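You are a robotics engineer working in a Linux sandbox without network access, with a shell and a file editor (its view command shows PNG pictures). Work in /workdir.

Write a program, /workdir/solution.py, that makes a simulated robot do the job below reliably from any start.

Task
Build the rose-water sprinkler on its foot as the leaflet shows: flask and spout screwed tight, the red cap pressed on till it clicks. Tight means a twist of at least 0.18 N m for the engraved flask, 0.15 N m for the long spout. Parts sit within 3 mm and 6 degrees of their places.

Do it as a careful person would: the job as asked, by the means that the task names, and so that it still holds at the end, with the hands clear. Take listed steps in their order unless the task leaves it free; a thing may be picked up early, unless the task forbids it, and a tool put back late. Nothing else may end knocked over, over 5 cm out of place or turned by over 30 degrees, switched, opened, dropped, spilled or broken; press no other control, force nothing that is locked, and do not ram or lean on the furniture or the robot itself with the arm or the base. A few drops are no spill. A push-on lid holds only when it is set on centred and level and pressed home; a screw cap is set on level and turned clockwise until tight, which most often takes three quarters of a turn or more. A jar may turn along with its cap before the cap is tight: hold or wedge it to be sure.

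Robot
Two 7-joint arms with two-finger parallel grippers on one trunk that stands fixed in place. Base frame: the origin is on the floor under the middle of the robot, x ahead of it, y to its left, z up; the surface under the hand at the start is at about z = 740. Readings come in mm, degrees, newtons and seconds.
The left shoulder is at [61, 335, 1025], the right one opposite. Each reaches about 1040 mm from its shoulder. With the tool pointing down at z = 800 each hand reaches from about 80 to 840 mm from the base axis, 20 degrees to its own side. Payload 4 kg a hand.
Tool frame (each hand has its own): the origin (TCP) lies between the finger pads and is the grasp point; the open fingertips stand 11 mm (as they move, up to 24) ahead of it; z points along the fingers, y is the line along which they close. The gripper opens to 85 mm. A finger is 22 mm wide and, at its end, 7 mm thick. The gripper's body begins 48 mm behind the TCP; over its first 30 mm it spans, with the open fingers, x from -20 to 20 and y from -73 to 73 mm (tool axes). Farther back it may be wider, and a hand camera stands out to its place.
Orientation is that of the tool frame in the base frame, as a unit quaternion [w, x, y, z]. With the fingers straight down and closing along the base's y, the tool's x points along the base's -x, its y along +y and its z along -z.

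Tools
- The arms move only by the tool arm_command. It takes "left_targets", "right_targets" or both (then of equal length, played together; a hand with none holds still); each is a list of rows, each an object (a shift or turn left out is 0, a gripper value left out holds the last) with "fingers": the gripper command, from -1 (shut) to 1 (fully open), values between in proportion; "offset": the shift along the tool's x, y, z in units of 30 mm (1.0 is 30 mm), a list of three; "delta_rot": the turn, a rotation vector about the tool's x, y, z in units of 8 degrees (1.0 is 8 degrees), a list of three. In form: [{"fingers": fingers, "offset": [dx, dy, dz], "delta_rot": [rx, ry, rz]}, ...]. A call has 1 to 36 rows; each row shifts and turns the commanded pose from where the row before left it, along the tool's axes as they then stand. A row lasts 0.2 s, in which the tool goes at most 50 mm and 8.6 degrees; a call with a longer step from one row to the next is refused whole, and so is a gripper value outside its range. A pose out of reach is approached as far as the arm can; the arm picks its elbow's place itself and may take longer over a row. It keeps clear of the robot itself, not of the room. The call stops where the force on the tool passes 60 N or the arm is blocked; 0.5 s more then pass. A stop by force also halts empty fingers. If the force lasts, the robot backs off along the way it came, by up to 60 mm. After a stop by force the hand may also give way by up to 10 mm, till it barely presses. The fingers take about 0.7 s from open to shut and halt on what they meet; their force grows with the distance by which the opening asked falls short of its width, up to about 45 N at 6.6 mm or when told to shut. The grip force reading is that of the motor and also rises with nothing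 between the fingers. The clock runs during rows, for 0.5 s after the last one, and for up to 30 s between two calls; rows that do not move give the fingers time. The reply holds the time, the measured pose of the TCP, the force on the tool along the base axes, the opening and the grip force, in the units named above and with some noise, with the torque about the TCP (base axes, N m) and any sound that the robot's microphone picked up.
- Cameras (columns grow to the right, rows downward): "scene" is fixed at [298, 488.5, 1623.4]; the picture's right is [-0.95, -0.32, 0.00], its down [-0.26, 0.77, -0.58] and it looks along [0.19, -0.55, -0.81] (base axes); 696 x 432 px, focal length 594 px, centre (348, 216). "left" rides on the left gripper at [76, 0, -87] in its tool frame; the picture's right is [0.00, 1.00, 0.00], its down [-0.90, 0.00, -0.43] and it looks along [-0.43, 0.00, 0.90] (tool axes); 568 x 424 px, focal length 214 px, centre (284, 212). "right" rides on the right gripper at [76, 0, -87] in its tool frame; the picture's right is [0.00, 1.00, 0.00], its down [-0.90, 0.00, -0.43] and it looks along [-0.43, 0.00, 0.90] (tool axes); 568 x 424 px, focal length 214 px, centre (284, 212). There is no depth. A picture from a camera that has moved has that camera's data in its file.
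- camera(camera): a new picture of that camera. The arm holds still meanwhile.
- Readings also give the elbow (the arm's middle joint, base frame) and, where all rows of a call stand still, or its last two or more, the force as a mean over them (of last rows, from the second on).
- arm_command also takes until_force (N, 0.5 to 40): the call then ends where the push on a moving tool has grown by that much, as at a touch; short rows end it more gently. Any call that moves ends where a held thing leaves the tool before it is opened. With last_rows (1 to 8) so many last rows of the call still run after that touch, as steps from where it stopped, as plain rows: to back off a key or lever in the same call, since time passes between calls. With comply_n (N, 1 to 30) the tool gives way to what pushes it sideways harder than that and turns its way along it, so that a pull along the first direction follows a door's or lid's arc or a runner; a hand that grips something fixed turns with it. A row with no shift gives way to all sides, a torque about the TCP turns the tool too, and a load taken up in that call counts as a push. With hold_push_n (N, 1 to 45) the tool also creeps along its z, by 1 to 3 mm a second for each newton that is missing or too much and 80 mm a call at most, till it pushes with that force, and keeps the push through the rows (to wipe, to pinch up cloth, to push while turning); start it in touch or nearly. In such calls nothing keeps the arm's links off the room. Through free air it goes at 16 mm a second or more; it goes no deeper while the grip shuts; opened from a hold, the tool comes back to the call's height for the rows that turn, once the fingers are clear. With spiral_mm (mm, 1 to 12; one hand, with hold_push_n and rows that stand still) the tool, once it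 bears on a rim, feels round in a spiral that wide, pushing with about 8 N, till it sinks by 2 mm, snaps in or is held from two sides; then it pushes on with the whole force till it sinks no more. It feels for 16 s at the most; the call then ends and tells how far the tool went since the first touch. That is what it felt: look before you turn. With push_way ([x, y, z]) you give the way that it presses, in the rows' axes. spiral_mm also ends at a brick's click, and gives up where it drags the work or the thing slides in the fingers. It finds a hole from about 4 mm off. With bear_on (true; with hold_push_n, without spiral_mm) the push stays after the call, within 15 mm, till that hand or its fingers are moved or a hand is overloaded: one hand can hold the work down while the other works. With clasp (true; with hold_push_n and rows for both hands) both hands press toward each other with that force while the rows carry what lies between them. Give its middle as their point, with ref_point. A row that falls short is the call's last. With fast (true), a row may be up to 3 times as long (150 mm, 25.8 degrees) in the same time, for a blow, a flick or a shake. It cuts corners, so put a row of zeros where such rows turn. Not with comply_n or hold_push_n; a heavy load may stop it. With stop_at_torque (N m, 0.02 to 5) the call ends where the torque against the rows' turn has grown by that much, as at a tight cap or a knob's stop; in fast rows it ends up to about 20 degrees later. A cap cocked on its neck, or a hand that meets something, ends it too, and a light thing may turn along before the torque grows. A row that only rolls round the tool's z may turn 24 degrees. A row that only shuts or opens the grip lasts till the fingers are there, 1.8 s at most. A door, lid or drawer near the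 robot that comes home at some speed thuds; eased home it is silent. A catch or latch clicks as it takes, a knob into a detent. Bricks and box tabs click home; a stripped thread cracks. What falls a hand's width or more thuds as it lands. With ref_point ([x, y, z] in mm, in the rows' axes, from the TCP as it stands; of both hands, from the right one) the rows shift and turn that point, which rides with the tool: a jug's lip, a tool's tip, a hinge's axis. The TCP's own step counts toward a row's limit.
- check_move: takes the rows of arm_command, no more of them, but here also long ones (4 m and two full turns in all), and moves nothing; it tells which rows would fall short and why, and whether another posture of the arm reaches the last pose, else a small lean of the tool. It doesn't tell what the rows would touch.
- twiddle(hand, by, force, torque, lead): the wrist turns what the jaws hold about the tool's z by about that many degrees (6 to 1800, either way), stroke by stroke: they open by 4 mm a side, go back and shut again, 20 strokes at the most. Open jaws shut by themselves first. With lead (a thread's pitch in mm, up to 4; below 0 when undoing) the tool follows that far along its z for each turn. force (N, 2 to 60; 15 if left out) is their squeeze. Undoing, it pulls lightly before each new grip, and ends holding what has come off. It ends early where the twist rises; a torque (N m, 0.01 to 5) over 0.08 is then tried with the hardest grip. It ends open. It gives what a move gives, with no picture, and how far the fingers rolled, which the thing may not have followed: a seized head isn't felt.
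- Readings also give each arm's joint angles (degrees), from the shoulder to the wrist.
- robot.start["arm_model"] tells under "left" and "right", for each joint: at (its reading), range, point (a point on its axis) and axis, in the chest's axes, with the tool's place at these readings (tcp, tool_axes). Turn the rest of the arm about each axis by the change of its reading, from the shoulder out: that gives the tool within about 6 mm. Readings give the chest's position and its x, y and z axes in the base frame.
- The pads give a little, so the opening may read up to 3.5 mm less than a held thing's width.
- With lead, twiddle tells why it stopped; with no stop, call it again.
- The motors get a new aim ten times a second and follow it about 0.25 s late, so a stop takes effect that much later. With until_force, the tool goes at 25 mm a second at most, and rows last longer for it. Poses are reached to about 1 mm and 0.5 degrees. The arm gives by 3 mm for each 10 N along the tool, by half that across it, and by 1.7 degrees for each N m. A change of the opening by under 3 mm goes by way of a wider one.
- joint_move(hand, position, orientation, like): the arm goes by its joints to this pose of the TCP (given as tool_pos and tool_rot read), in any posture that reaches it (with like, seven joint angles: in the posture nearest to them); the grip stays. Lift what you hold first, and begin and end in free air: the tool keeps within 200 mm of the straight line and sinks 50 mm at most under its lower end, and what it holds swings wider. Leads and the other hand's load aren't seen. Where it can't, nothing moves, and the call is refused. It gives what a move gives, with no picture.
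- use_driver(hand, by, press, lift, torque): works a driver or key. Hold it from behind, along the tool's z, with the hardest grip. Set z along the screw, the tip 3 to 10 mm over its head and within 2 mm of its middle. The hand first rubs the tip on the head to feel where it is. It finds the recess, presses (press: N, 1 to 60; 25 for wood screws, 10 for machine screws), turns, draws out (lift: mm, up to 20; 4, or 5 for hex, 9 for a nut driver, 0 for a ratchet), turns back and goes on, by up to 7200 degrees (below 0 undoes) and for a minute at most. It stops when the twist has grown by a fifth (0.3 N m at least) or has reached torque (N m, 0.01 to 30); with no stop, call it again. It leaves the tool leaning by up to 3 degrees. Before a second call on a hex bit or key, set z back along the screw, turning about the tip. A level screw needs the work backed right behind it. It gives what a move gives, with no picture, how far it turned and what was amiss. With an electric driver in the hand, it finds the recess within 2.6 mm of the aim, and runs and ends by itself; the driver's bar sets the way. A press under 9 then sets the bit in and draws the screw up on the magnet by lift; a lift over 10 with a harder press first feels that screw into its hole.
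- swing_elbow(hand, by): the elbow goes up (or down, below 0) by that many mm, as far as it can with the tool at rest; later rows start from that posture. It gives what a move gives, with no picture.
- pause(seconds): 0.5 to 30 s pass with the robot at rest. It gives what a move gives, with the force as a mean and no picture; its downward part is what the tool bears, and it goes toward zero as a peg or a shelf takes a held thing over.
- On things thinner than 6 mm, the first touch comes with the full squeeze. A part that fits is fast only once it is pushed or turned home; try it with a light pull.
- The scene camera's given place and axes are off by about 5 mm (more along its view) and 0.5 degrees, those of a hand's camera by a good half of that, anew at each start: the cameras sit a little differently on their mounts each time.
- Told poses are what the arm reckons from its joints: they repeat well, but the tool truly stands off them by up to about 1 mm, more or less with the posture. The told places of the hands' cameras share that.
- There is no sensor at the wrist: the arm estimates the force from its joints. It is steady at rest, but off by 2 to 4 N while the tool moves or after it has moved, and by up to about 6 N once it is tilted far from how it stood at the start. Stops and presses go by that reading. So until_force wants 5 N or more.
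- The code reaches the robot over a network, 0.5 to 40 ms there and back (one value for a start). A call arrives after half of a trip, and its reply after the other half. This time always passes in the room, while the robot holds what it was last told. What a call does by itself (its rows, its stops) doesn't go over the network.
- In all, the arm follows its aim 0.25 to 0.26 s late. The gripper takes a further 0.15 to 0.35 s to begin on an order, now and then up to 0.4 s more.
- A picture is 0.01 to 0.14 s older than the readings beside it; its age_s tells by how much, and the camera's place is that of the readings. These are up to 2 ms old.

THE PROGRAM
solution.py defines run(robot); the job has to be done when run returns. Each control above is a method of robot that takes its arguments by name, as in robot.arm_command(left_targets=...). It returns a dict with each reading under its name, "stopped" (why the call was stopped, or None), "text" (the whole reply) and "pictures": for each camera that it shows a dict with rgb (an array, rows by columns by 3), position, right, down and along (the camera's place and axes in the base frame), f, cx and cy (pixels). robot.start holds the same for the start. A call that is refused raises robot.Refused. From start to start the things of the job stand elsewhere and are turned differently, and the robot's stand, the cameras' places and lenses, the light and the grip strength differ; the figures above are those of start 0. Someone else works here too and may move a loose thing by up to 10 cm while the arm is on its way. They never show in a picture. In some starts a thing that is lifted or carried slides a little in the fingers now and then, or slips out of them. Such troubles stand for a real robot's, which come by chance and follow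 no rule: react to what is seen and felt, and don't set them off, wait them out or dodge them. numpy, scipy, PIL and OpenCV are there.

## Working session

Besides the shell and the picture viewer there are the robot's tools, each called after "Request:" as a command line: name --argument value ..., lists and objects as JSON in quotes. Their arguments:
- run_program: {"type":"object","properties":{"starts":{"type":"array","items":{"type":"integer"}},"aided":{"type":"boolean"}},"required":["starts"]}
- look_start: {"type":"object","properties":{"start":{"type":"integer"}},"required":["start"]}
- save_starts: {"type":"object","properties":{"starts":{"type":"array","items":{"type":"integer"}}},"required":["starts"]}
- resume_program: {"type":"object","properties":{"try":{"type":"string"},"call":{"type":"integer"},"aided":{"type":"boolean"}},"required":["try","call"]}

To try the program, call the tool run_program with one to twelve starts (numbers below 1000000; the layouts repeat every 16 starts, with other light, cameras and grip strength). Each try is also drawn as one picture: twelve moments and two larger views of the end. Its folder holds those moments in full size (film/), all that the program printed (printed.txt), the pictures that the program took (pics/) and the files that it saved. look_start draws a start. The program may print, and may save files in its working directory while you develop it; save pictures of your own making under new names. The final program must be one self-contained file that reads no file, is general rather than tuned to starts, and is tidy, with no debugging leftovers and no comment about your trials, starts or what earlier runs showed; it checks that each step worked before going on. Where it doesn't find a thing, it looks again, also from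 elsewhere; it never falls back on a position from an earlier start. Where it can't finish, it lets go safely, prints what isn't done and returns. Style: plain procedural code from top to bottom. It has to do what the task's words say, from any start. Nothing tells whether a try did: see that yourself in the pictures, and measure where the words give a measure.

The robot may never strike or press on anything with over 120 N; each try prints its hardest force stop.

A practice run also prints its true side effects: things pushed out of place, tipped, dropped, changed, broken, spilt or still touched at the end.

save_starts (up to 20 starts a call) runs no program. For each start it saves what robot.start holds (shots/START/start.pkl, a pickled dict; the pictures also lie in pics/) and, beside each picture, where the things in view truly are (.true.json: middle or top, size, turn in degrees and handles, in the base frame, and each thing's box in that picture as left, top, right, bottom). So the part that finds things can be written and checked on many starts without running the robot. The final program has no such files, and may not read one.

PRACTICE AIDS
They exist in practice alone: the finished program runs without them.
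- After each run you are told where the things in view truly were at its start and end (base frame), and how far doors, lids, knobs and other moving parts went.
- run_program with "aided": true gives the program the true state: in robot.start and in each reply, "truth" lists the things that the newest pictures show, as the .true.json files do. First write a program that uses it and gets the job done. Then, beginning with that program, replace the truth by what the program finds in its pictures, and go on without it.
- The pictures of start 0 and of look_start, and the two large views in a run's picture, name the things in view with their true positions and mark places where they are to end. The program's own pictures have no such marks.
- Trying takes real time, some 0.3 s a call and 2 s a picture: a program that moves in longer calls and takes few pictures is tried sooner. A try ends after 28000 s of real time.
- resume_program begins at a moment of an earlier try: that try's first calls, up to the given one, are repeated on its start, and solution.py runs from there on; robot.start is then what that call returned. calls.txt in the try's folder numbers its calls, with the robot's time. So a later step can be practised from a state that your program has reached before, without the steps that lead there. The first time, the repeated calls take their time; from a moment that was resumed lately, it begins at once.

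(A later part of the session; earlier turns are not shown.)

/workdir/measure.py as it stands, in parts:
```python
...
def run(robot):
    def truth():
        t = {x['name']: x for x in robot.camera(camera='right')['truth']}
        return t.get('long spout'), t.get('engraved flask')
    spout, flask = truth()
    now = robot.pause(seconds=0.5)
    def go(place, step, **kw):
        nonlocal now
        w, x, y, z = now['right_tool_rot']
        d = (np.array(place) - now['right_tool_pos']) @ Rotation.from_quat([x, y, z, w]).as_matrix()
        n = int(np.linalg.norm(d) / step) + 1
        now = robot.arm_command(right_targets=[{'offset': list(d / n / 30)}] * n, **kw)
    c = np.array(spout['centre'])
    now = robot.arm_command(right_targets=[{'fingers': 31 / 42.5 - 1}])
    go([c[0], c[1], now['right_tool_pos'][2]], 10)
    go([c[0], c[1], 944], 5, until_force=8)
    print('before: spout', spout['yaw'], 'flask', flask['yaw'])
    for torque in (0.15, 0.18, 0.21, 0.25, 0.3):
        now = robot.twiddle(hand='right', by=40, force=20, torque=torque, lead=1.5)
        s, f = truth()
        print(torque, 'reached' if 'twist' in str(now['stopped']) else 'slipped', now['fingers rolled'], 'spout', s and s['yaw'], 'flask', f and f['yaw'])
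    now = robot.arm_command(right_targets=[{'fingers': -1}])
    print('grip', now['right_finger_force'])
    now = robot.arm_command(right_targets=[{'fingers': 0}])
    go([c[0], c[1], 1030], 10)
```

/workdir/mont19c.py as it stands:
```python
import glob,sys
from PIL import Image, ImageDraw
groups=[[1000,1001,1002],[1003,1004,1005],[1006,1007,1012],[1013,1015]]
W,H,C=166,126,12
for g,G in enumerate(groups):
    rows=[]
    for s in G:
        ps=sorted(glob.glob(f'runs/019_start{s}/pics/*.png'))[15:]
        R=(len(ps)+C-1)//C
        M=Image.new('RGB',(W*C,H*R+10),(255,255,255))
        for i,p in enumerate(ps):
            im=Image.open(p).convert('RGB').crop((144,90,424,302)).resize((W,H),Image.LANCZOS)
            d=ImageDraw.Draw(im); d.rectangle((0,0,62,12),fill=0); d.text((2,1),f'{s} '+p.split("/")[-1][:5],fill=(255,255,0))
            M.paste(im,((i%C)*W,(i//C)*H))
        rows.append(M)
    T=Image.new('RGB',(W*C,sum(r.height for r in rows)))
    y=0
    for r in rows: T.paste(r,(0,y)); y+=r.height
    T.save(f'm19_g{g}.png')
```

Request:
run_program --starts '[2000,2001,2003,2006,2016,2017,2019,2022,2002,2005,2007,2008]'

```text
start 2000: the program ran to its end; ended at 652 s after 196 calls; force stops 0; side effects: none; picture: runs/036_start2000/film.png
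truly, at the start (base frame, mm): fluted cup middle [458.0, -109.0, 758.0], turned -166.0 degrees; blue ring middle [350.0, 29.0, 746.0], turned -165.0 degrees; engraved flask middle [455.0, 191.0, 792.0], turned -103.0 degrees; long spout middle [565.0, -170.0, 806.0], turned -90.0 degrees; red cap middle [419.0, 45.0, 764.0], turned -128.0 degrees; tumbler middle [575.0, -382.0, 769.0], turned -90.0 degrees; sprinkler foot middle [515.0, -20.0, 779.0], turned -90.0 degrees; red work board middle [515.0, -20.0, 751.0], turned -90.0 degrees; tumbler middle [656.0, -382.0, 769.0], turned -90.0 degrees; tumbler middle [575.0, -463.0, 769.0], turned -90.0 degrees; tumbler middle [656.0, -463.0, 769.0], turned -90.0 degrees; tumbler middle [575.0, -544.0, 769.0], turned -90.0 degrees; sprinkler leaflet middle [845.0, -78.0, 873.0], turned -89.0 degrees; tumbler middle [656.0, -544.0, 769.0], turned -90.0 degrees; unfinished tray middle [725.0, 475.0, 761.0], turned -150.0 degrees
truly, at the end (base frame, mm): fluted cup middle [515.0, -19.0, 792.0], turned -168.0 degrees; blue ring middle [516.0, -20.0, 864.0], turned -153.0 degrees; engraved flask middle [515.0, -20.0, 838.0], turned 143.0 degrees; long spout middle [515.0, -20.0, 924.0], turned -96.0 degrees; red cap middle [515.0, -20.0, 982.0], turned -112.0 degrees; tumbler middle [575.0, -463.0, 769.0], turned -90.0 degrees; brown carton left bottom flap middle [388.0, -690.0, 748.0], turned to 0.0 degrees (shut 90.0, open 0.0); tumbler middle [575.0, -544.0, 769.0], turned -90.0 degrees; tumbler middle [575.0, -382.0, 769.0], turned -90.0 degrees; brown carton left wall middle [465.0, -690.0, 748.0], turned to 2.0 degrees (shut 90.0, open 0.0); brown carton front bottom flap middle [384.0, -720.0, 742.0], turned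 to 0.0 degrees (shut 90.0, open 0.0); brown carton middle [465.0, -720.0, 742.0], turned -90.0 degrees; brown carton left top flap middle [543.0, -690.0, 748.0], turned to 0.0 degrees (shut 90.0, open 0.0); tumbler middle [656.0, -463.0, 769.0], turned -90.0 degrees; tumbler middle [656.0, -544.0, 769.0], turned -90.0 degrees; tumbler middle [656.0, -382.0, 769.0], turned -90.0 degrees
truly, parts that move: brown carton left bottom flap turns from 90 (shut) to 0 (open) degrees: 0 at the start, 0 to 0 on the way, 0 at the end; brown carton left wall turns from 90 (shut) to 0 (open) degrees: 2 at the start, 2 to 2 on the way, 2 at the end; brown carton front bottom flap turns from 90 (shut) to 0 (open) degrees: 0 at the start, 0 to 0 on the way, 0 at the end; brown carton left top flap turns from 90 (shut) to 0 (open) degrees: 0 at the start, 0 to 0 on the way, 0 at the end; brown carton front top flap turns from 90 (shut) to 0 (open) degrees: 0 at the start, 0 to 0 on the way, 0 at the end
The sprinkler is built.

start 2001: the program ran to its end; ended at 571 s after 161 calls; force stops 0; side effects: none; picture: runs/036_start2001/film.png
truly, at the start (base frame, mm): fluted cup middle [315.0, 208.0, 758.0], turned 38.0 degrees; blue ring middle [417.0, -13.0, 758.0], turned -152.0 degrees; engraved flask middle [533.0, 40.0, 792.0], turned 180.0 degrees; long spout middle [465.0, -70.0, 806.0], turned -90.0 degrees; red cap middle [341.0, -164.0, 764.0], turned -14.0 degrees; tumbler middle [475.0, -282.0, 769.0], turned -90.0 degrees; sprinkler foot middle [415.0, 80.0, 779.0], turned -90.0 degrees; tumbler middle [556.0, -282.0, 769.0], turned -90.0 degrees; red work board middle [415.0, 80.0, 751.0], turned -90.0 degrees; tumbler middle [475.0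, -363.0, 769.0], turned -90.0 degrees; sprinkler leaflet middle [748.0, 54.0, 873.0], turned -108.0 degrees; tumbler middle [556.0, -363.0, 769.0], turned -90.0 degrees; tumbler middle [475.0, -444.0, 769.0], turned -90.0 degrees; unfinished tray middle [625.0, 575.0, 761.0], turned -150.0 degrees; tumbler middle [556.0, -444.0, 769.0], turned -90.0 degrees
truly, at the end (base frame, mm): fluted cup middle [416.0, 80.0, 792.0], turned 52.0 degrees; blue ring middle [415.0, 81.0, 864.0], turned -156.0 degrees; engraved flask middle [415.0, 80.0, 838.0], turned 143.0 degrees; long spout middle [415.0, 80.0, 924.0], turned -95.0 degrees; red cap middle [415.0, 80.0, 982.0], turned -14.0 degrees; tumbler middle [475.0, -444.0, 769.0], turned -90.0 degrees; brown carton left wall middle [365.0, -590.0, 748.0], turned to 2.0 degrees (shut 90.0, open 0.0); brown carton left bottom flap middle [288.0, -590.0, 748.0], turned to 0.0 degrees (shut 90.0, open 0.0); tumbler middle [475.0, -363.0, 769.0], turned -90.0 degrees; brown carton left top flap middle [443.0, -590.0, 748.0], turned to 0.0 degrees (shut 90.0, open 0.0); brown carton middle [365.0, -620.0, 742.0], turned -90.0 degrees; brown carton front bottom flap middle [284.0, -620.0, 742.0], turned to 0.0 degrees (shut 90.0, open 0.0); brown carton front top flap middle [447.0, -620.0, 742.0], turned to 0.0 degrees (shut 90.0, open 0.0); tumbler middle [556.0, -444.0, 769.0], turned -90.0 degrees; shipping label middle [593.0, -570.0, 815.0], turned -90.0 degrees; tumbler middle [475.0, -282.0, 769.0], turned -90.0 degrees
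truly, parts that move: brown carton left wall turns from 90 (shut) to 0 (open) degrees: 2 at the start, 2 to 2 on the way, 2 at the end; brown carton left bottom flap turns from 90 (shut) to 0 (open) degrees: 0 at the start, 0 to 0 on the way, 0 at the end; brown carton left top flap turns from 90 (shut) to 0 (open) degrees: 0 at the start, 0 to 0 on the way, 0 at the end; brown carton front bottom flap turns from 90 (shut) to 0 (open) degrees: 0 at the start, 0 to 0 on the way, 0 at the end; brown carton front top flap turns from 90 (shut) to 0 (open) degrees: 0 at the start, 0 to 0 on the way, 0 at the end
The sprinkler is built.

start 2003: the program ran to its end; ended at 574 s after 163 calls; force stops 0; side effects: none; picture: runs/036_start2003/film.png
truly, at the start (base frame, mm): fluted cup middle [545.0, -4.0, 758.0], turned -127.0 degrees; blue ring middle [511.0, 104.0, 758.0], turned 13.0 degrees; engraved flask middle [368.0, 157.0, 792.0], turned -173.0 degrees; long spout middle [515.0, -120.0, 806.0], turned -90.0 degrees; red cap middle [382.0, -212.0, 764.0], turned 91.0 degrees; tumbler middle [525.0, -332.0, 769.0], turned -90.0 degrees; tumbler middle [606.0, -332.0, 769.0], turned -90.0 degrees; tumbler middle [525.0, -413.0, 769.0], turned -90.0 degrees; sprinkler foot middle [465.0, 30.0, 779.0], turned -90.0 degrees; tumbler middle [606.0, -413.0, 769.0], turned -90.0 degrees; red work board middle [465.0, 30.0, 751.0], turned -90.0 degrees; tumbler middle [525.0, -494.0, 769.0], turned -90.0 degrees; tumbler middle [606.0, -494.0, 769.0], turned -90.0 degrees; sprinkler leaflet middle [772.0, -35.0, 873.0], turned -102.0 degrees; unfinished tray middle [675.0, 525.0, 761.0], turned -150.0 degrees
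truly, at the end (base frame, mm): fluted cup middle [465.0, 29.0, 792.0], turned -114.0 degrees; blue ring middle [466.0, 30.0, 864.0], turned -13.0 degrees; engraved flask middle [465.0, 30.0, 838.0], turned 160.0 degrees; long spout middle [465.0, 30.0, 924.0], turned -88.0 degrees; red cap middle [465.0, 30.0, 982.0], turned 92.0 degrees; brown carton left bottom flap middle [338.0, -640.0, 748.0], turned to 0.0 degrees (shut 90.0, open 0.0); tumbler middle [525.0, -494.0, 769.0], turned -90.0 degrees; tumbler middle [525.0, -413.0, 769.0], turned -90.0 degrees; brown carton left wall middle [415.0, -640.0, 748.0], turned to 2.0 degrees (shut 90.0, open 0.0); brown carton front bottom flap middle [334.0, -670.0, 742.0], turned to 0.0 degrees (shut 90.0, open 0.0); tumbler middle [525.0, -332.0, 769.0], turned -90.0 degrees; brown carton middle [415.0, -670.0, 742.0], turned -90.0 degrees; brown carton left top flap middle [493.0, -640.0, 748.0], turned to 0.0 degrees (shut 90.0, open 0.0); tumbler middle [606.0, -494.0, 769.0], turned -90.0 degrees; tumbler middle [606.0, -413.0, 769.0], turned -90.0 degrees; brown carton front top flap middle [497.0, -670.0, 742.0], turned to 0.0 degrees (shut 90.0, open 0.0)
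truly, parts that move: brown carton left bottom flap turns from 90 (shut) to 0 (open) degrees: 0 at the start, 0 to 0 on the way, 0 at the end; brown carton left wall turns from 90 (shut) to 0 (open) degrees: 2 at the start, 2 to 2 on the way, 2 at the end; brown carton front bottom flap turns from 90 (shut) to 0 (open) degrees: 0 at the start, 0 to 0 on the way, 0 at the end; brown carton left top flap turns from 90 (shut) to 0 (open) degrees: 0 at the start, 0 to 0 on the way, 0 at the end; brown carton front top flap turns from 90 (shut) to 0 (open) degrees: 0 at the start, 0 to 0 on the way, 0 at the end
The sprinkler is built.

start 2006: the program ran to its end; ended at 562 s after 164 calls; force stops 0; side effects: none; picture: runs/036_start2006/film.png
truly, at the start (base frame, mm): fluted cup middle [454.0, 81.0, 758.0], turned -135.0 degrees; blue ring middle [619.0, -162.0, 758.0], turned -51.0 degrees; engraved flask middle [711.0, -14.0, 781.0], turned 68.0 degrees; long spout middle [615.0, -220.0, 806.0], turned -90.0 degrees; red cap middle [467.0, -65.0, 764.0], turned 16.0 degrees; sprinkler foot middle [565.0, -70.0, 779.0], turned -90.0 degrees; red work board middle [565.0, -70.0, 751.0], turned -90.0 degrees
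truly, at the end (base frame, mm): fluted cup middle [565.0, -70.0, 792.0], turned -137.0 degrees; blue ring middle [566.0, -70.0, 864.0], turned -24.0 degrees; engraved flask middle [565.0, -70.0, 838.0], turned 30.0 degrees; long spout middle [565.0, -70.0, 924.0], turned -97.0 degrees; red cap middle [565.0, -70.0, 982.0], turned 1.0 degrees; tumbler middle [625.0, -432.0, 769.0], turned -90.0 degrees; tumbler middle [625.0, -513.0, 769.0], turned -90.0 degrees; brown carton left bottom flap middle [438.0, -740.0, 748.0], turned to 0.0 degrees (shut 90.0, open 0.0); brown carton front bottom flap middle [434.0, -770.0, 742.0], turned to 0.0 degrees (shut 90.0, open 0.0); brown carton left wall middle [515.0, -740.0, 748.0], turned to 2.0 degrees (shut 90.0, open 0.0); brown carton middle [515.0, -770.0, 742.0], turned -90.0 degrees
truly, parts that move: brown carton left bottom flap turns from 90 (shut) to 0 (open) degrees: 0 at the start, 0 to 0 on the way, 0 at the end; brown carton front bottom flap turns from 90 (shut) to 0 (open) degrees: 0 at the start, 0 to 0 on the way, 0 at the end; brown carton left wall turns from 90 (shut) to 0 (open) degrees: 2 at the start, 2 to 2 on the way, 2 at the end
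The sprinkler is built.

start 2016: the program ran to its end; ended at 595 s after 184 calls; force stops 0; side effects: none; picture: runs/036_start2016/film.png
truly, at the start (base frame, mm): fluted cup middle [458.0, -109.0, 758.0], turned -166.0 degrees; blue ring middle [350.0, 29.0, 746.0], turned -165.0 degrees; engraved flask middle [455.0, 191.0, 792.0], turned -103.0 degrees; long spout middle [565.0, -170.0, 806.0], turned -90.0 degrees; red cap middle [419.0, 45.0, 764.0], turned -128.0 degrees; tumbler middle [575.0, -382.0, 769.0], turned -90.0 degrees; sprinkler foot middle [515.0, -20.0, 779.0], turned -90.0 degrees; tumbler middle [656.0, -382.0, 769.0], turned -90.0 degrees; red work board middle [515.0, -20.0, 751.0], turned -90.0 degrees; tumbler middle [575.0, -463.0, 769.0], turned -90.0 degrees; tumbler middle [656.0, -463.0, 769.0], turned -90.0 degrees; unfinished tray middle [725.0, 475.0, 761.0], turned -150.0 degrees; tumbler middle [575.0, -544.0, 769.0], turned -90.0 degrees; sprinkler leaflet middle [845.0, -78.0, 873.0], turned -89.0 degrees
truly, at the end (base frame, mm): blue ring middle [514.0, -19.0, 864.0], turned -140.0 degrees; engraved flask middle [515.0, -20.0, 838.0], turned -144.0 degrees; long spout middle [515.0, -20.0, 924.0], turned -98.0 degrees; red cap middle [515.0, -20.0, 982.0], turned 171.0 degrees; tumbler middle [575.0, -463.0, 769.0], turned -90.0 degrees; brown carton left bottom flap middle [388.0, -690.0, 748.0], turned to 0.0 degrees (shut 90.0, open 0.0); tumbler middle [575.0, -544.0, 769.0], turned -90.0 degrees; tumbler middle [575.0, -382.0, 769.0], turned -90.0 degrees; brown carton left wall middle [465.0, -690.0, 748.0], turned to 2.0 degrees (shut 90.0, open 0.0); brown carton front bottom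 flap middle [384.0, -720.0, 742.0], turned to 0.0 degrees (shut 90.0, open 0.0); brown carton middle [465.0, -720.0, 742.0], turned -90.0 degrees; brown carton left top flap middle [543.0, -690.0, 748.0], turned to 0.0 degrees (shut 90.0, open 0.0); tumbler middle [656.0, -463.0, 769.0], turned -90.0 degrees; tumbler middle [656.0, -544.0, 769.0], turned -90.0 degrees; tumbler middle [656.0, -382.0, 769.0], turned -90.0 degrees; brown carton front top flap middle [547.0, -720.0, 742.0], turned to 0.0 degrees (shut 90.0, open 0.0)
truly, parts that move: brown carton left bottom flap turns from 90 (shut) to 0 (open) degrees: 0 at the start, 0 to 0 on the way, 0 at the end; brown carton left wall turns from 90 (shut) to 0 (open) degrees: 2 at the start, 2 to 2 on the way, 2 at the end; brown carton front bottom flap turns from 90 (shut) to 0 (open) degrees: 0 at the start, 0 to 0 on the way, 0 at the end; brown carton left top flap turns from 90 (shut) to 0 (open) degrees: 0 at the start, 0 to 0 on the way, 0 at the end; brown carton front top flap turns from 90 (shut) to 0 (open) degrees: 0 at the start, 0 to 0 on the way, 0 at the end
The sprinkler is built.

start 2017: the program ran to its end; ended at 590 s after 175 calls; force stops 0; side effects: none; picture: runs/036_start2017/film.png
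truly, at the start (base frame, mm): fluted cup middle [315.0, 208.0, 758.0], turned 38.0 degrees; blue ring middle [417.0, -13.0, 758.0], turned -152.0 degrees; engraved flask middle [533.0, 40.0, 792.0], turned 180.0 degrees; long spout middle [465.0, -70.0, 806.0], turned -90.0 degrees; red cap middle [341.0, -164.0, 764.0], turned -14.0 degrees; sprinkler foot middle [415.0, 80.0, 779.0], turned -90.0 degrees; red work board middle [415.0, 80.0, 751.0], turned -90.0 degrees; tumbler middle [556.0, -282.0, 769.0], turned -90.0 degrees; tumbler middle [475.0, -282.0, 769.0], turned -90.0 degrees; sprinkler leaflet middle [748.0, 54.0, 873.0], turned -108.0 degrees; tumbler middle [556.0, -363.0, 769.0], turned -90.0 degrees; tumbler middle [475.0, -363.0, 769.0], turned -90.0 degrees; tumbler middle [556.0, -444.0, 769.0], turned -90.0 degrees; tumbler middle [475.0, -444.0, 769.0], turned -90.0 degrees
truly, at the end (base frame, mm): fluted cup middle [415.0, 80.0, 792.0], turned 32.0 degrees; blue ring middle [415.0, 80.0, 864.0], turned -126.0 degrees; engraved flask middle [415.0, 80.0, 838.0], turned 143.0 degrees; long spout middle [415.0, 80.0, 924.0], turned -99.0 degrees; red cap middle [415.0, 80.0, 982.0], turned -29.0 degrees; tumbler middle [475.0, -444.0, 769.0], turned -90.0 degrees; brown carton left wall middle [365.0, -590.0, 748.0], turned to 2.0 degrees (shut 90.0, open 0.0); brown carton left bottom flap middle [288.0, -590.0, 748.0], turned to 0.0 degrees (shut 90.0, open 0.0); tumbler middle [475.0, -363.0, 769.0], turned -90.0 degrees; brown carton left top flap middle [443.0, -590.0, 748.0], turned to 0.0 degrees (shut 90.0, open 0.0); brown carton middle [365.0, -620.0, 742.0], turned -90.0 degrees; brown carton front bottom flap middle [284.0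, -620.0, 742.0], turned to 0.0 degrees (shut 90.0, open 0.0); brown carton front top flap middle [447.0, -620.0, 742.0], turned to 0.0 degrees (shut 90.0, open 0.0); tumbler middle [556.0, -444.0, 769.0], turned -90.0 degrees; tumbler middle [475.0, -282.0, 769.0], turned -90.0 degrees; shipping label middle [593.0, -570.0, 815.0], turned -90.0 degrees
truly, parts that move: brown carton left wall turns from 90 (shut) to 0 (open) degrees: 2 at the start, 2 to 2 on the way, 2 at the end; brown carton left bottom flap turns from 90 (shut) to 0 (open) degrees: 0 at the start, 0 to 0 on the way, 0 at the end; brown carton left top flap turns from 90 (shut) to 0 (open) degrees: 0 at the start, 0 to 0 on the way, 0 at the end; brown carton front top flap turns from 90 (shut) to 0 (open) degrees: 0 at the start, 0 to 0 on the way, 0 at the end; brown carton back bottom flap turns from 90 (shut) to 0 (open) degrees: 0 at the start, 0 to 0 on the way, 0 at the end; brown carton front bottom flap turns from 90 (shut) to 0 (open) degrees: 0 at the start, 0 to 0 on the way, 0 at the end
The sprinkler is built.

start 2019: the program ran to its end; ended at 561 s after 162 calls; force stops 0; side effects: none; picture: runs/036_start2019/film.png
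truly, at the start (base frame, mm): fluted cup middle [545.0, -4.0, 758.0], turned -127.0 degrees; blue ring middle [511.0, 104.0, 758.0], turned 13.0 degrees; engraved flask middle [368.0, 157.0, 792.0], turned -173.0 degrees; long spout middle [515.0, -120.0, 806.0], turned -90.0 degrees; red cap middle [382.0, -212.0, 764.0], turned 91.0 degrees; sprinkler foot middle [465.0, 30.0, 779.0], turned -90.0 degrees; red work board middle [465.0, 30.0, 751.0], turned -90.0 degrees; tumbler middle [525.0, -332.0, 769.0], turned -90.0 degrees; tumbler middle [606.0, -332.0, 769.0], turned -90.0 degrees; tumbler middle [525.0, -413.0, 769.0], turned -90.0 degrees; tumbler middle [606.0, -413.0, 769.0], turned -90.0 degrees
truly, at the end (base frame, mm): blue ring middle [465.0, 31.0, 864.0], turned -4.0 degrees; engraved flask middle [465.0, 30.0, 838.0], turned 160.0 degrees; long spout middle [465.0, 30.0, 924.0], turned -95.0 degrees; red cap middle [465.0, 30.0, 982.0], turned 91.0 degrees; brown carton left bottom flap middle [338.0, -640.0, 748.0], turned to 0.0 degrees (shut 90.0, open 0.0); tumbler middle [525.0, -494.0, 769.0], turned -90.0 degrees; tumbler middle [525.0, -413.0, 769.0], turned -90.0 degrees; brown carton left wall middle [415.0, -640.0, 748.0], turned to 2.0 degrees (shut 90.0, open 0.0); brown carton front bottom flap middle [334.0, -670.0, 742.0], turned to 0.0 degrees (shut 90.0, open 0.0); tumbler middle [525.0, -332.0, 769.0], turned -90.0 degrees; brown carton middle [415.0, -670.0, 742.0], turned -90.0 degrees; brown carton left top flap middle [493.0, -640.0, 748.0], turned to 0.0 degrees (shut 90.0, open 0.0); tumbler middle [606.0, -494.0, 769.0], turned -90.0 degrees; tumbler middle [606.0, -413.0, 769.0], turned -90.0 degrees; brown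 carton front top flap middle [497.0, -670.0, 742.0], turned to 0.0 degrees (shut 90.0, open 0.0); tumbler middle [606.0, -332.0, 769.0], turned -90.0 degrees
truly, parts that move: brown carton left bottom flap turns from 90 (shut) to 0 (open) degrees: 0 at the start, 0 to 0 on the way, 0 at the end; brown carton left wall turns from 90 (shut) to 0 (open) degrees: 2 at the start, 2 to 2 on the way, 2 at the end; brown carton front bottom flap turns from 90 (shut) to 0 (open) degrees: 0 at the start, 0 to 0 on the way, 0 at the end; brown carton left top flap turns from 90 (shut) to 0 (open) degrees: 0 at the start, 0 to 0 on the way, 0 at the end; brown carton front top flap turns from 90 (shut) to 0 (open) degrees: 0 at the start, 0 to 0 on the way, 0 at the end
The sprinkler is built.

start 2022: the program ran to its end; ended at 574 s after 180 calls; force stops 0; side effects: none; picture: runs/036_start2022/film.png
truly, at the start (base frame, mm): fluted cup middle [454.0, 81.0, 758.0], turned -135.0 degrees; blue ring middle [619.0, -162.0, 758.0], turned -51.0 degrees; engraved flask middle [711.0, -14.0, 781.0], turned 68.0 degrees; long spout middle [615.0, -220.0, 806.0], turned -90.0 degrees; red cap middle [467.0, -65.0, 764.0], turned 16.0 degrees; sprinkler foot middle [565.0, -70.0, 779.0], turned -90.0 degrees; red work board middle [565.0, -70.0, 751.0], turned -90.0 degrees; tumbler middle [625.0, -432.0, 769.0], turned -90.0 degrees
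truly, at the end (base frame, mm): fluted cup middle [564.0, -70.0, 792.0], turned -138.0 degrees; blue ring middle [565.0, -70.0, 864.0], turned -24.0 degrees; engraved flask middle [565.0, -70.0, 838.0], turned 30.0 degrees; long spout middle [565.0, -70.0, 924.0], turned -94.0 degrees; red cap middle [565.0, -70.0, 982.0], turned 1.0 degrees; tumbler middle [625.0, -432.0, 769.0], turned -90.0 degrees; tumbler middle [625.0, -513.0, 769.0], turned -90.0 degrees; brown carton left bottom flap middle [438.0, -740.0, 748.0], turned to 0.0 degrees (shut 90.0, open 0.0); brown carton front bottom flap middle [434.0, -770.0, 742.0], turned to 0.0 degrees (shut 90.0, open 0.0); brown carton left wall middle [515.0, -740.0, 748.0], turned to 2.0 degrees (shut 90.0, open 0.0); brown carton middle [515.0, -770.0, 742.0], turned -90.0 degrees
truly, parts that move: brown carton left bottom flap turns from 90 (shut) to 0 (open) degrees: 0 at the start, 0 to 0 on the way, 0 at the end; brown carton front bottom flap turns from 90 (shut) to 0 (open) degrees: 0 at the start, 0 to 0 on the way, 0 at the end; brown carton left wall turns from 90 (shut) to 0 (open) degrees: 2 at the start, 2 to 2 on the way, 2 at the end
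The sprinkler is built.

start 2002: the program ran to its end; ended at 737 s after 227 calls; force stops 0; side effects: none; picture: runs/036_start2002/film.png
truly, at the start (base frame, mm): fluted cup middle [530.0, 239.0, 758.0], turned -122.0 degrees; blue ring middle [594.0, -198.0, 758.0], turned -14.0 degrees; engraved flask middle [693.0, 134.0, 769.0], turned 95.0 degrees; long spout middle [565.0, -120.0, 806.0], turned -90.0 degrees; red cap middle [691.0, -115.0, 752.0], turned 73.0 degrees; tumbler middle [575.0, -332.0, 769.0], turned -90.0 degrees; tumbler middle [656.0, -332.0, 769.0], turned -90.0 degrees; sprinkler foot middle [515.0, 30.0, 779.0], turned -90.0 degrees; tumbler middle [575.0, -413.0, 769.0], turned -90.0 degrees; red work board middle [515.0, 30.0, 751.0], turned -90.0 degrees; tumbler middle [656.0, -413.0, 769.0], turned -90.0 degrees; tumbler middle [575.0, -494.0, 769.0], turned -90.0 degrees; tumbler middle [656.0, -494.0, 769.0], turned -90.0 degrees; sprinkler leaflet middle [827.0, 30.0, 873.0], turned -88.0 degrees
truly, at the end (base frame, mm): engraved flask middle [515.0, 30.0, 838.0], turned 125.0 degrees; long spout middle [515.0, 30.0, 924.0], turned -93.0 degrees; red cap middle [515.0, 30.0, 982.0], turned -40.0 degrees; brown carton left bottom flap middle [388.0, -640.0, 748.0], turned to 0.0 degrees (shut 90.0, open 0.0); brown carton front bottom flap middle [384.0, -670.0, 742.0], turned to 0.0 degrees (shut 90.0, open 0.0); brown carton left wall middle [465.0, -640.0, 748.0], turned to 2.0 degrees (shut 90.0, open 0.0); tumbler middle [575.0, -494.0, 769.0], turned -90.0 degrees; tumbler middle [575.0, -413.0, 769.0], turned -90.0 degrees; brown carton middle [465.0, -670.0, 742.0], turned -90.0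 degrees; tumbler middle [575.0, -332.0, 769.0], turned -90.0 degrees; brown carton left top flap middle [542.0, -640.0, 748.0], turned to 0.0 degrees (shut 90.0, open 0.0); brown carton front top flap middle [546.0, -670.0, 742.0], turned to 0.0 degrees (shut 90.0, open 0.0); tumbler middle [656.0, -494.0, 769.0], turned -90.0 degrees; tumbler middle [656.0, -413.0, 769.0], turned -90.0 degrees; tumbler middle [656.0, -332.0, 769.0], turned -90.0 degrees; brown carton back bottom flap middle [384.0, -810.0, 751.0], turned to 0.0 degrees (shut 90.0, open 0.0)
truly, parts that move: brown carton left bottom flap turns from 90 (shut) to 0 (open) degrees: 0 at the start, 0 to 0 on the way, 0 at the end; brown carton front bottom flap turns from 90 (shut) to 0 (open) degrees: 0 at the start, 0 to 0 on the way, 0 at the end; brown carton left wall turns from 90 (shut) to 0 (open) degrees: 2 at the start, 2 to 2 on the way, 2 at the end; brown carton left top flap turns from 90 (shut) to 0 (open) degrees: 0 at the start, 0 to 0 on the way, 0 at the end; brown carton front top flap turns from 90 (shut) to 0 (open) degrees: 0 at the start, 0 to 0 on the way, 0 at the end; brown carton back bottom flap turns from 90 (shut) to 0 (open) degrees: 0 at the start, 0 to 0 on the way, 0 at the end
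The sprinkler is built.

start 2005: the program ran to its end; ended at 649 s after 193 calls; force stops 0; side effects: none; picture: runs/036_start2005/film.png
truly, at the start (base frame, mm): fluted cup middle [382.0, 253.0, 758.0], turned -52.0 degrees; blue ring middle [538.0, -26.0, 758.0], turned 108.0 degrees; engraved flask middle [675.0, 75.0, 766.0], turned -86.0 degrees; long spout middle [515.0, -70.0, 806.0], turned -90.0 degrees; red cap middle [525.0, -175.0, 764.0], turned -83.0 degrees; sprinkler foot middle [465.0, 80.0, 779.0], turned -90.0 degrees; tumbler middle [525.0, -282.0, 769.0], turned -90.0 degrees; red work board middle [465.0, 80.0, 751.0], turned -90.0 degrees; tumbler middle [606.0, -282.0, 769.0], turned -90.0 degrees; tumbler middle [525.0, -363.0, 769.0], turned -90.0 degrees; sprinkler leaflet middle [804.0, 107.0, 873.0], turned -88.0 degrees; tumbler middle [606.0, -363.0, 769.0], turned -90.0 degrees; tumbler middle [525.0, -444.0, 769.0], turned -90.0 degrees; unfinished tray middle [675.0, 575.0, 761.0], turned -150.0 degrees
truly, at the end (base frame, mm): blue ring middle [465.0, 80.0, 864.0], turned 107.0 degrees; engraved flask middle [465.0, 80.0, 838.0], turned 109.0 degrees; long spout middle [465.0, 80.0, 924.0], turned -93.0 degrees; red cap middle [465.0, 80.0, 982.0], turned -68.0 degrees; brown carton left bottom flap middle [338.0, -590.0, 748.0], turned to 0.0 degrees (shut 90.0, open 0.0); brown carton left wall middle [415.0, -590.0, 748.0], turned to 2.0 degrees (shut 90.0, open 0.0); brown carton front bottom flap middle [334.0, -620.0, 742.0], turned to 0.0 degrees (shut 90.0, open 0.0); tumbler middle [525.0, -444.0, 769.0], turned -90.0 degrees; brown carton middle [415.0, -620.0, 742.0], turned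 -90.0 degrees; tumbler middle [525.0, -363.0, 769.0], turned -90.0 degrees; brown carton left top flap middle [493.0, -590.0, 748.0], turned to 0.0 degrees (shut 90.0, open 0.0); brown carton front top flap middle [497.0, -620.0, 742.0], turned to 0.0 degrees (shut 90.0, open 0.0); tumbler middle [525.0, -282.0, 769.0], turned -90.0 degrees; tumbler middle [606.0, -444.0, 769.0], turned -90.0 degrees; shipping label middle [643.0, -570.0, 815.0], turned -90.0 degrees; tumbler middle [606.0, -363.0, 769.0], turned -90.0 degrees
truly, parts that move: brown carton left bottom flap turns from 90 (shut) to 0 (open) degrees: 0 at the start, 0 to 0 on the way, 0 at the end; brown carton left wall turns from 90 (shut) to 0 (open) degrees: 2 at the start, 2 to 2 on the way, 2 at the end; brown carton front bottom flap turns from 90 (shut) to 0 (open) degrees: 0 at the start, 0 to 0 on the way, 0 at the end; brown carton left top flap turns from 90 (shut) to 0 (open) degrees: 0 at the start, 0 to 0 on the way, 0 at the end; brown carton front top flap turns from 90 (shut) to 0 (open) degrees: 0 at the start, 0 to 0 on the way, 0 at the end
The sprinkler is built.

start 2007: the program ran to its end; ended at 677 s after 209 calls; force stops 0; side effects: none; picture: runs/036_start2007/film.png
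truly, at the start (base frame, mm): fluted cup middle [553.0, 143.0, 758.0], turned 89.0 degrees; blue ring middle [668.0, -29.0, 746.0], turned -143.0 degrees; engraved flask middle [696.0, -213.0, 767.0], turned 91.0 degrees; long spout middle [565.0, -220.0, 806.0], turned -90.0 degrees; red cap middle [425.0, -62.0, 764.0], turned -91.0 degrees; tumbler middle [575.0, -432.0, 769.0], turned -90.0 degrees; sprinkler foot middle [515.0, -70.0, 779.0], turned -90.0 degrees; tumbler middle [656.0, -432.0, 769.0], turned -90.0 degrees; red work board middle [515.0, -70.0, 751.0], turned -90.0 degrees; tumbler middle [575.0, -513.0, 769.0], turned -90.0 degrees; tumbler middle [656.0, -513.0, 769.0], turned -90.0 degrees; tumbler middle [575.0, -594.0, 769.0], turned -90.0 degrees
truly, at the end (base frame, mm): fluted cup middle [515.0, -70.0, 792.0], turned 89.0 degrees; blue ring middle [515.0, -70.0, 864.0], turned -132.0 degrees; engraved flask middle [515.0, -70.0, 838.0], turned 162.0 degrees; long spout middle [515.0, -70.0, 924.0], turned -96.0 degrees; red cap middle [515.0, -70.0, 982.0], turned -107.0 degrees; tumbler middle [575.0, -432.0, 769.0], turned -90.0 degrees; tumbler middle [575.0, -513.0, 769.0], turned -90.0 degrees; tumbler middle [575.0, -594.0, 769.0], turned -90.0 degrees; brown carton left bottom flap middle [388.0, -740.0, 748.0], turned to 0.0 degrees (shut 90.0, open 0.0); brown carton left wall middle [465.0, -740.0, 748.0], turned to 2.0 degrees (shut 90.0, open 0.0); brown carton front bottom flap middle [384.0, -770.0, 742.0], turned to 0.0 degrees (shut 90.0, open 0.0); tumbler middle [656.0, -432.0, 769.0], turned -90.0 degrees; tumbler middle [656.0, -513.0, 769.0], turned -90.0 degrees; brown carton middle [465.0, -770.0, 742.0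], turned -90.0 degrees; tumbler middle [656.0, -594.0, 769.0], turned -90.0 degrees; brown carton left top flap middle [543.0, -740.0, 748.0], turned to 0.0 degrees (shut 90.0, open 0.0)
truly, parts that move: brown carton left bottom flap turns from 90 (shut) to 0 (open) degrees: 0 at the start, 0 to 0 on the way, 0 at the end; brown carton left wall turns from 90 (shut) to 0 (open) degrees: 2 at the start, 2 to 2 on the way, 2 at the end; brown carton front bottom flap turns from 90 (shut) to 0 (open) degrees: 0 at the start, 0 to 0 on the way, 0 at the end; brown carton left top flap turns from 90 (shut) to 0 (open) degrees: 0 at the start, 0 to 0 on the way, 0 at the end
The sprinkler is built.

start 2008: the program ran to its end; ended at 712 s after 214 calls; force stops 0; side effects: none; picture: runs/036_start2008/film.png
truly, at the start (base frame, mm): fluted cup middle [393.0, 168.0, 758.0], turned -80.0 degrees; blue ring middle [336.0, -298.0, 752.0], turned 100.0 degrees; engraved flask middle [677.0, 85.0, 763.0], turned 83.0 degrees; long spout middle [515.0, -220.0, 806.0], turned -90.0 degrees; red cap middle [419.0, 1.0, 764.0], turned -170.0 degrees; tumbler middle [525.0, -432.0, 769.0], turned -90.0 degrees; sprinkler foot middle [465.0, -70.0, 779.0], turned -90.0 degrees; red work board middle [465.0, -70.0, 751.0], turned -90.0 degrees; tumbler middle [606.0, -432.0, 769.0], turned -90.0 degrees; tumbler middle [525.0, -513.0, 769.0], turned -90.0 degrees; tumbler middle [606.0, -513.0, 769.0], turned -90.0 degrees; sprinkler leaflet middle [799.0, -164.0, 873.0], turned -78.0 degrees; tumbler middle [525.0, -594.0, 769.0], turned -90.0 degrees; tumbler middle [606.0, -594.0, 769.0], turned -90.0 degrees
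truly, at the end (base frame, mm): fluted cup middle [465.0, -69.0, 792.0], turned -97.0 degrees; blue ring middle [466.0, -70.0, 864.0], turned 171.0 degrees; engraved flask middle [465.0, -70.0, 838.0], turned -48.0 degrees; long spout middle [465.0, -70.0, 924.0], turned -98.0 degrees; red cap middle [465.0, -70.0, 982.0], turned -110.0 degrees; tumbler middle [525.0, -432.0, 769.0], turned -90.0 degrees; tumbler middle [525.0, -513.0, 769.0], turned -90.0 degrees; tumbler middle [525.0, -594.0, 769.0], turned -90.0 degrees; tumbler middle [606.0, -432.0, 769.0], turned -90.0 degrees; tumbler middle [606.0, -513.0, 769.0], turned -90.0 degrees; brown carton left bottom flap middle [338.0, -740.0, 748.0], turned to 0.0 degrees (shut 90.0, open 0.0); brown carton left wall middle [415.0, -740.0, 748.0], turned to 2.0 degrees (shut 90.0, open 0.0); tumbler middle [606.0, -594.0, 769.0], turned -90.0 degrees; brown carton front bottom flap middle [334.0, -770.0, 742.0], turned to 0.0 degrees (shut 90.0, open 0.0); brown carton left top flap middle [493.0, -740.0, 748.0], turned to 0.0 degrees (shut 90.0, open 0.0); brown carton middle [415.0, -770.0, 742.0], turned -90.0 degrees
truly, parts that move: brown carton left bottom flap turns from 90 (shut) to 0 (open) degrees: 0 at the start, 0 to 0 on the way, 0 at the end; brown carton left wall turns from 90 (shut) to 0 (open) degrees: 2 at the start, 2 to 2 on the way, 2 at the end; brown carton front bottom flap turns from 90 (shut) to 0 (open) degrees: 0 at the start, 0 to 0 on the way, 0 at the end; brown carton left top flap turns from 90 (shut) to 0 (open) degrees: 0 at the start, 0 to 0 on the way, 0 at the end
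The sprinkler is built.
```

```bash
cd /workdir
cp measure.py solution.py && sed -i 's/for torque in (0.15, 0.18, 0.21, 0.25, 0.3)/for torque in (0.12, 0.13, 0.14, 0.15, 0.18)/' solution.py
awk '/twiddle/{n=0; print} /camera/{n++; if(n==1) a=$1" "$2; if(n==2) c=$1" "$2} END{print a, c}' runs/036_start2003/calls.txt; awk '$1>=120 && $1<=142' runs/036_start2003/calls.txt | tr '\n' ';'
```

```text
68 262.9 s twiddle
69 299.9 s twiddle
122 468.7 s twiddle
123 495.4 s twiddle
128 501.9 140 526.4
120 401.5 s joint_move;121 405.2 s arm_command;122 468.7 s twiddle;123 495.4 s twiddle;124 496.6 s arm_command;125 497.9 s arm_command;126 499.2 s arm_command;127 501.9 s joint_move;128 501.9 s camera;129 503.4 s arm_command;130 504.2 s arm_command;131 507.6 s joint_move;132 508.4 s arm_command;133 514.1 s arm_command;134 515.9 s arm_command;135 518.4 s arm_command;136 519.7 s arm_command;137 521.6 s arm_command;138 523.0 s arm_command;139 526.4 s joint_move;140 526.4 s camera;141 529.3 s joint_move;142 530.5 s arm_command;
```

Request:
resume_program --try "036_start2003" --call 140 --aided true

```text
start 2003: the program ran to its end; ended at 605 s after 18 calls; force stops 0; side effects: none; picture: runs/037_start2003/film.png
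truly, at the start (base frame, mm): fluted cup middle [545.0, -4.0, 758.0], turned -127.0 degrees; blue ring middle [511.0, 104.0, 758.0], turned 13.0 degrees; engraved flask middle [368.0, 157.0, 792.0], turned -173.0 degrees; long spout middle [515.0, -120.0, 806.0], turned -90.0 degrees; red cap middle [382.0, -212.0, 764.0], turned 91.0 degrees; tumbler middle [525.0, -332.0, 769.0], turned -90.0 degrees; tumbler middle [606.0, -332.0, 769.0], turned -90.0 degrees; tumbler middle [525.0, -413.0, 769.0], turned -90.0 degrees; sprinkler foot middle [465.0, 30.0, 779.0], turned -90.0 degrees; tumbler middle [606.0, -413.0, 769.0], turned -90.0 degrees; red work board middle [465.0, 30.0, 751.0], turned -90.0 degrees; tumbler middle [525.0, -494.0, 769.0], turned -90.0 degrees; tumbler middle [606.0, -494.0, 769.0], turned -90.0 degrees; sprinkler leaflet middle [772.0, -35.0, 873.0], turned -102.0 degrees; unfinished tray middle [675.0, 525.0, 761.0], turned -150.0 degrees
truly, at the end (base frame, mm): fluted cup middle [465.0, 29.0, 792.0], turned -114.0 degrees; blue ring middle [466.0, 30.0, 864.0], turned -13.0 degrees; engraved flask middle [465.0, 30.0, 838.0], turned 160.0 degrees; long spout middle [465.0, 30.0, 924.0], turned -88.0 degrees; red cap middle [382.0, -212.0, 764.0], turned 91.0 degrees; sprinkler foot middle [465.0, 30.0, 779.0], turned -91.0 degrees; red work board middle [465.0, 30.0, 751.0], turned -90.0 degrees; sprinkler leaflet middle [772.0, -35.0, 873.0], turned -102.0 degrees; unfinished tray middle [675.0, 525.0, 761.0], turned -150.0 degrees
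truly, parts that move: brown carton left bottom flap turns from 90 (shut) to 0 (open) degrees: 0 at the start, 0 to 0 on the way, 0 at the end; brown carton left wall turns from 90 (shut) to 0 (open) degrees: 2 at the start, 2 to 2 on the way, 2 at the end; brown carton front bottom flap turns from 90 (shut) to 0 (open) degrees: 0 at the start, 0 to 0 on the way, 0 at the end; brown carton left top flap turns from 90 (shut) to 0 (open) degrees: 0 at the start, 0 to 0 on the way, 0 at the end; brown carton front top flap turns from 90 (shut) to 0 (open) degrees: 0 at the start, 0 to 0 on the way, 0 at the end
before: spout -88.0 flask 160.0
0.12 reached 2.0 spout -87.0 flask 161.0
0.13 reached 17.0 spout -87.0 flask 161.0
0.14 slipped 40.0 spout -87.0 flask 161.0
0.15 slipped 40.0 spout -88.0 flask 160.0
0.18 slipped 40.0 spout -88.0 flask 160.0
grip 21.8
```

Request:
resume_program --try "036_start2003" --call 128 --aided true

```text
start 2003: the program ran to its end; ended at 586 s after 18 calls; force stops 0; side effects: none; picture: runs/038_start2003/film.png
truly, at the start (base frame, mm): fluted cup middle [545.0, -4.0, 758.0], turned -127.0 degrees; blue ring middle [511.0, 104.0, 758.0], turned 13.0 degrees; engraved flask middle [368.0, 157.0, 792.0], turned -173.0 degrees; long spout middle [515.0, -120.0, 806.0], turned -90.0 degrees; red cap middle [382.0, -212.0, 764.0], turned 91.0 degrees; tumbler middle [525.0, -332.0, 769.0], turned -90.0 degrees; tumbler middle [606.0, -332.0, 769.0], turned -90.0 degrees; tumbler middle [525.0, -413.0, 769.0], turned -90.0 degrees; sprinkler foot middle [465.0, 30.0, 779.0], turned -90.0 degrees; tumbler middle [606.0, -413.0, 769.0], turned -90.0 degrees; red work board middle [465.0, 30.0, 751.0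], turned -90.0 degrees; tumbler middle [525.0, -494.0, 769.0], turned -90.0 degrees; tumbler middle [606.0, -494.0, 769.0], turned -90.0 degrees; sprinkler leaflet middle [772.0, -35.0, 873.0], turned -102.0 degrees; unfinished tray middle [675.0, 525.0, 761.0], turned -150.0 degrees
truly, at the end (base frame, mm): fluted cup middle [465.0, 29.0, 792.0], turned -114.0 degrees; blue ring middle [466.0, 30.0, 864.0], turned -13.0 degrees; engraved flask middle [465.0, 30.0, 838.0], turned 160.0 degrees; long spout middle [465.0, 30.0, 924.0], turned -83.0 degrees; red cap middle [382.0, -212.0, 764.0], turned 91.0 degrees; sprinkler foot middle [465.0, 30.0, 779.0], turned -92.0 degrees; red work board middle [465.0, 30.0, 751.0], turned -90.0 degrees; sprinkler leaflet middle [772.0, -35.0, 873.0], turned -102.0 degrees; unfinished tray middle [675.0, 525.0, 761.0], turned -150.0 degrees
truly, parts that move: brown carton left bottom flap turns from 90 (shut) to 0 (open) degrees: 0 at the start, 0 to 0 on the way, 0 at the end; brown carton left wall turns from 90 (shut) to 0 (open) degrees: 2 at the start, 2 to 2 on the way, 2 at the end; brown carton front bottom flap turns from 90 (shut) to 0 (open) degrees: 0 at the start, 0 to 0 on the way, 0 at the end; brown carton left top flap turns from 90 (shut) to 0 (open) degrees: 0 at the start, 0 to 0 on the way, 0 at the end; brown carton front top flap turns from 90 (shut) to 0 (open) degrees: 0 at the start, 0 to 0 on the way, 0 at the end
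before: spout -78.0 flask 162.0
0.12 reached 17.0 spout -80.0 flask 161.0
0.13 reached 19.0 spout -80.0 flask 161.0
0.14 reached 21.0 spout -81.0 flask 160.0
0.15 slipped 40.0 spout -82.0 flask 160.0
0.18 slipped 40.0 spout -83.0 flask 160.0
grip 22.1
```

```bash
cd /workdir && cp final_v1.py solution.py && cmp solution.py runs/036_start2003/solution.py && echo restored
sed -e 's/019_start/036_start/; s/m19_g/m36_g/; s/^groups=.*/groups=[[2000,2001,2002,2003],[2005,2006,2007,2008],[2016,2017,2019,2022]]/' mont19c.py > mont36.py && python3 mont36.py
```

```text
restored
```

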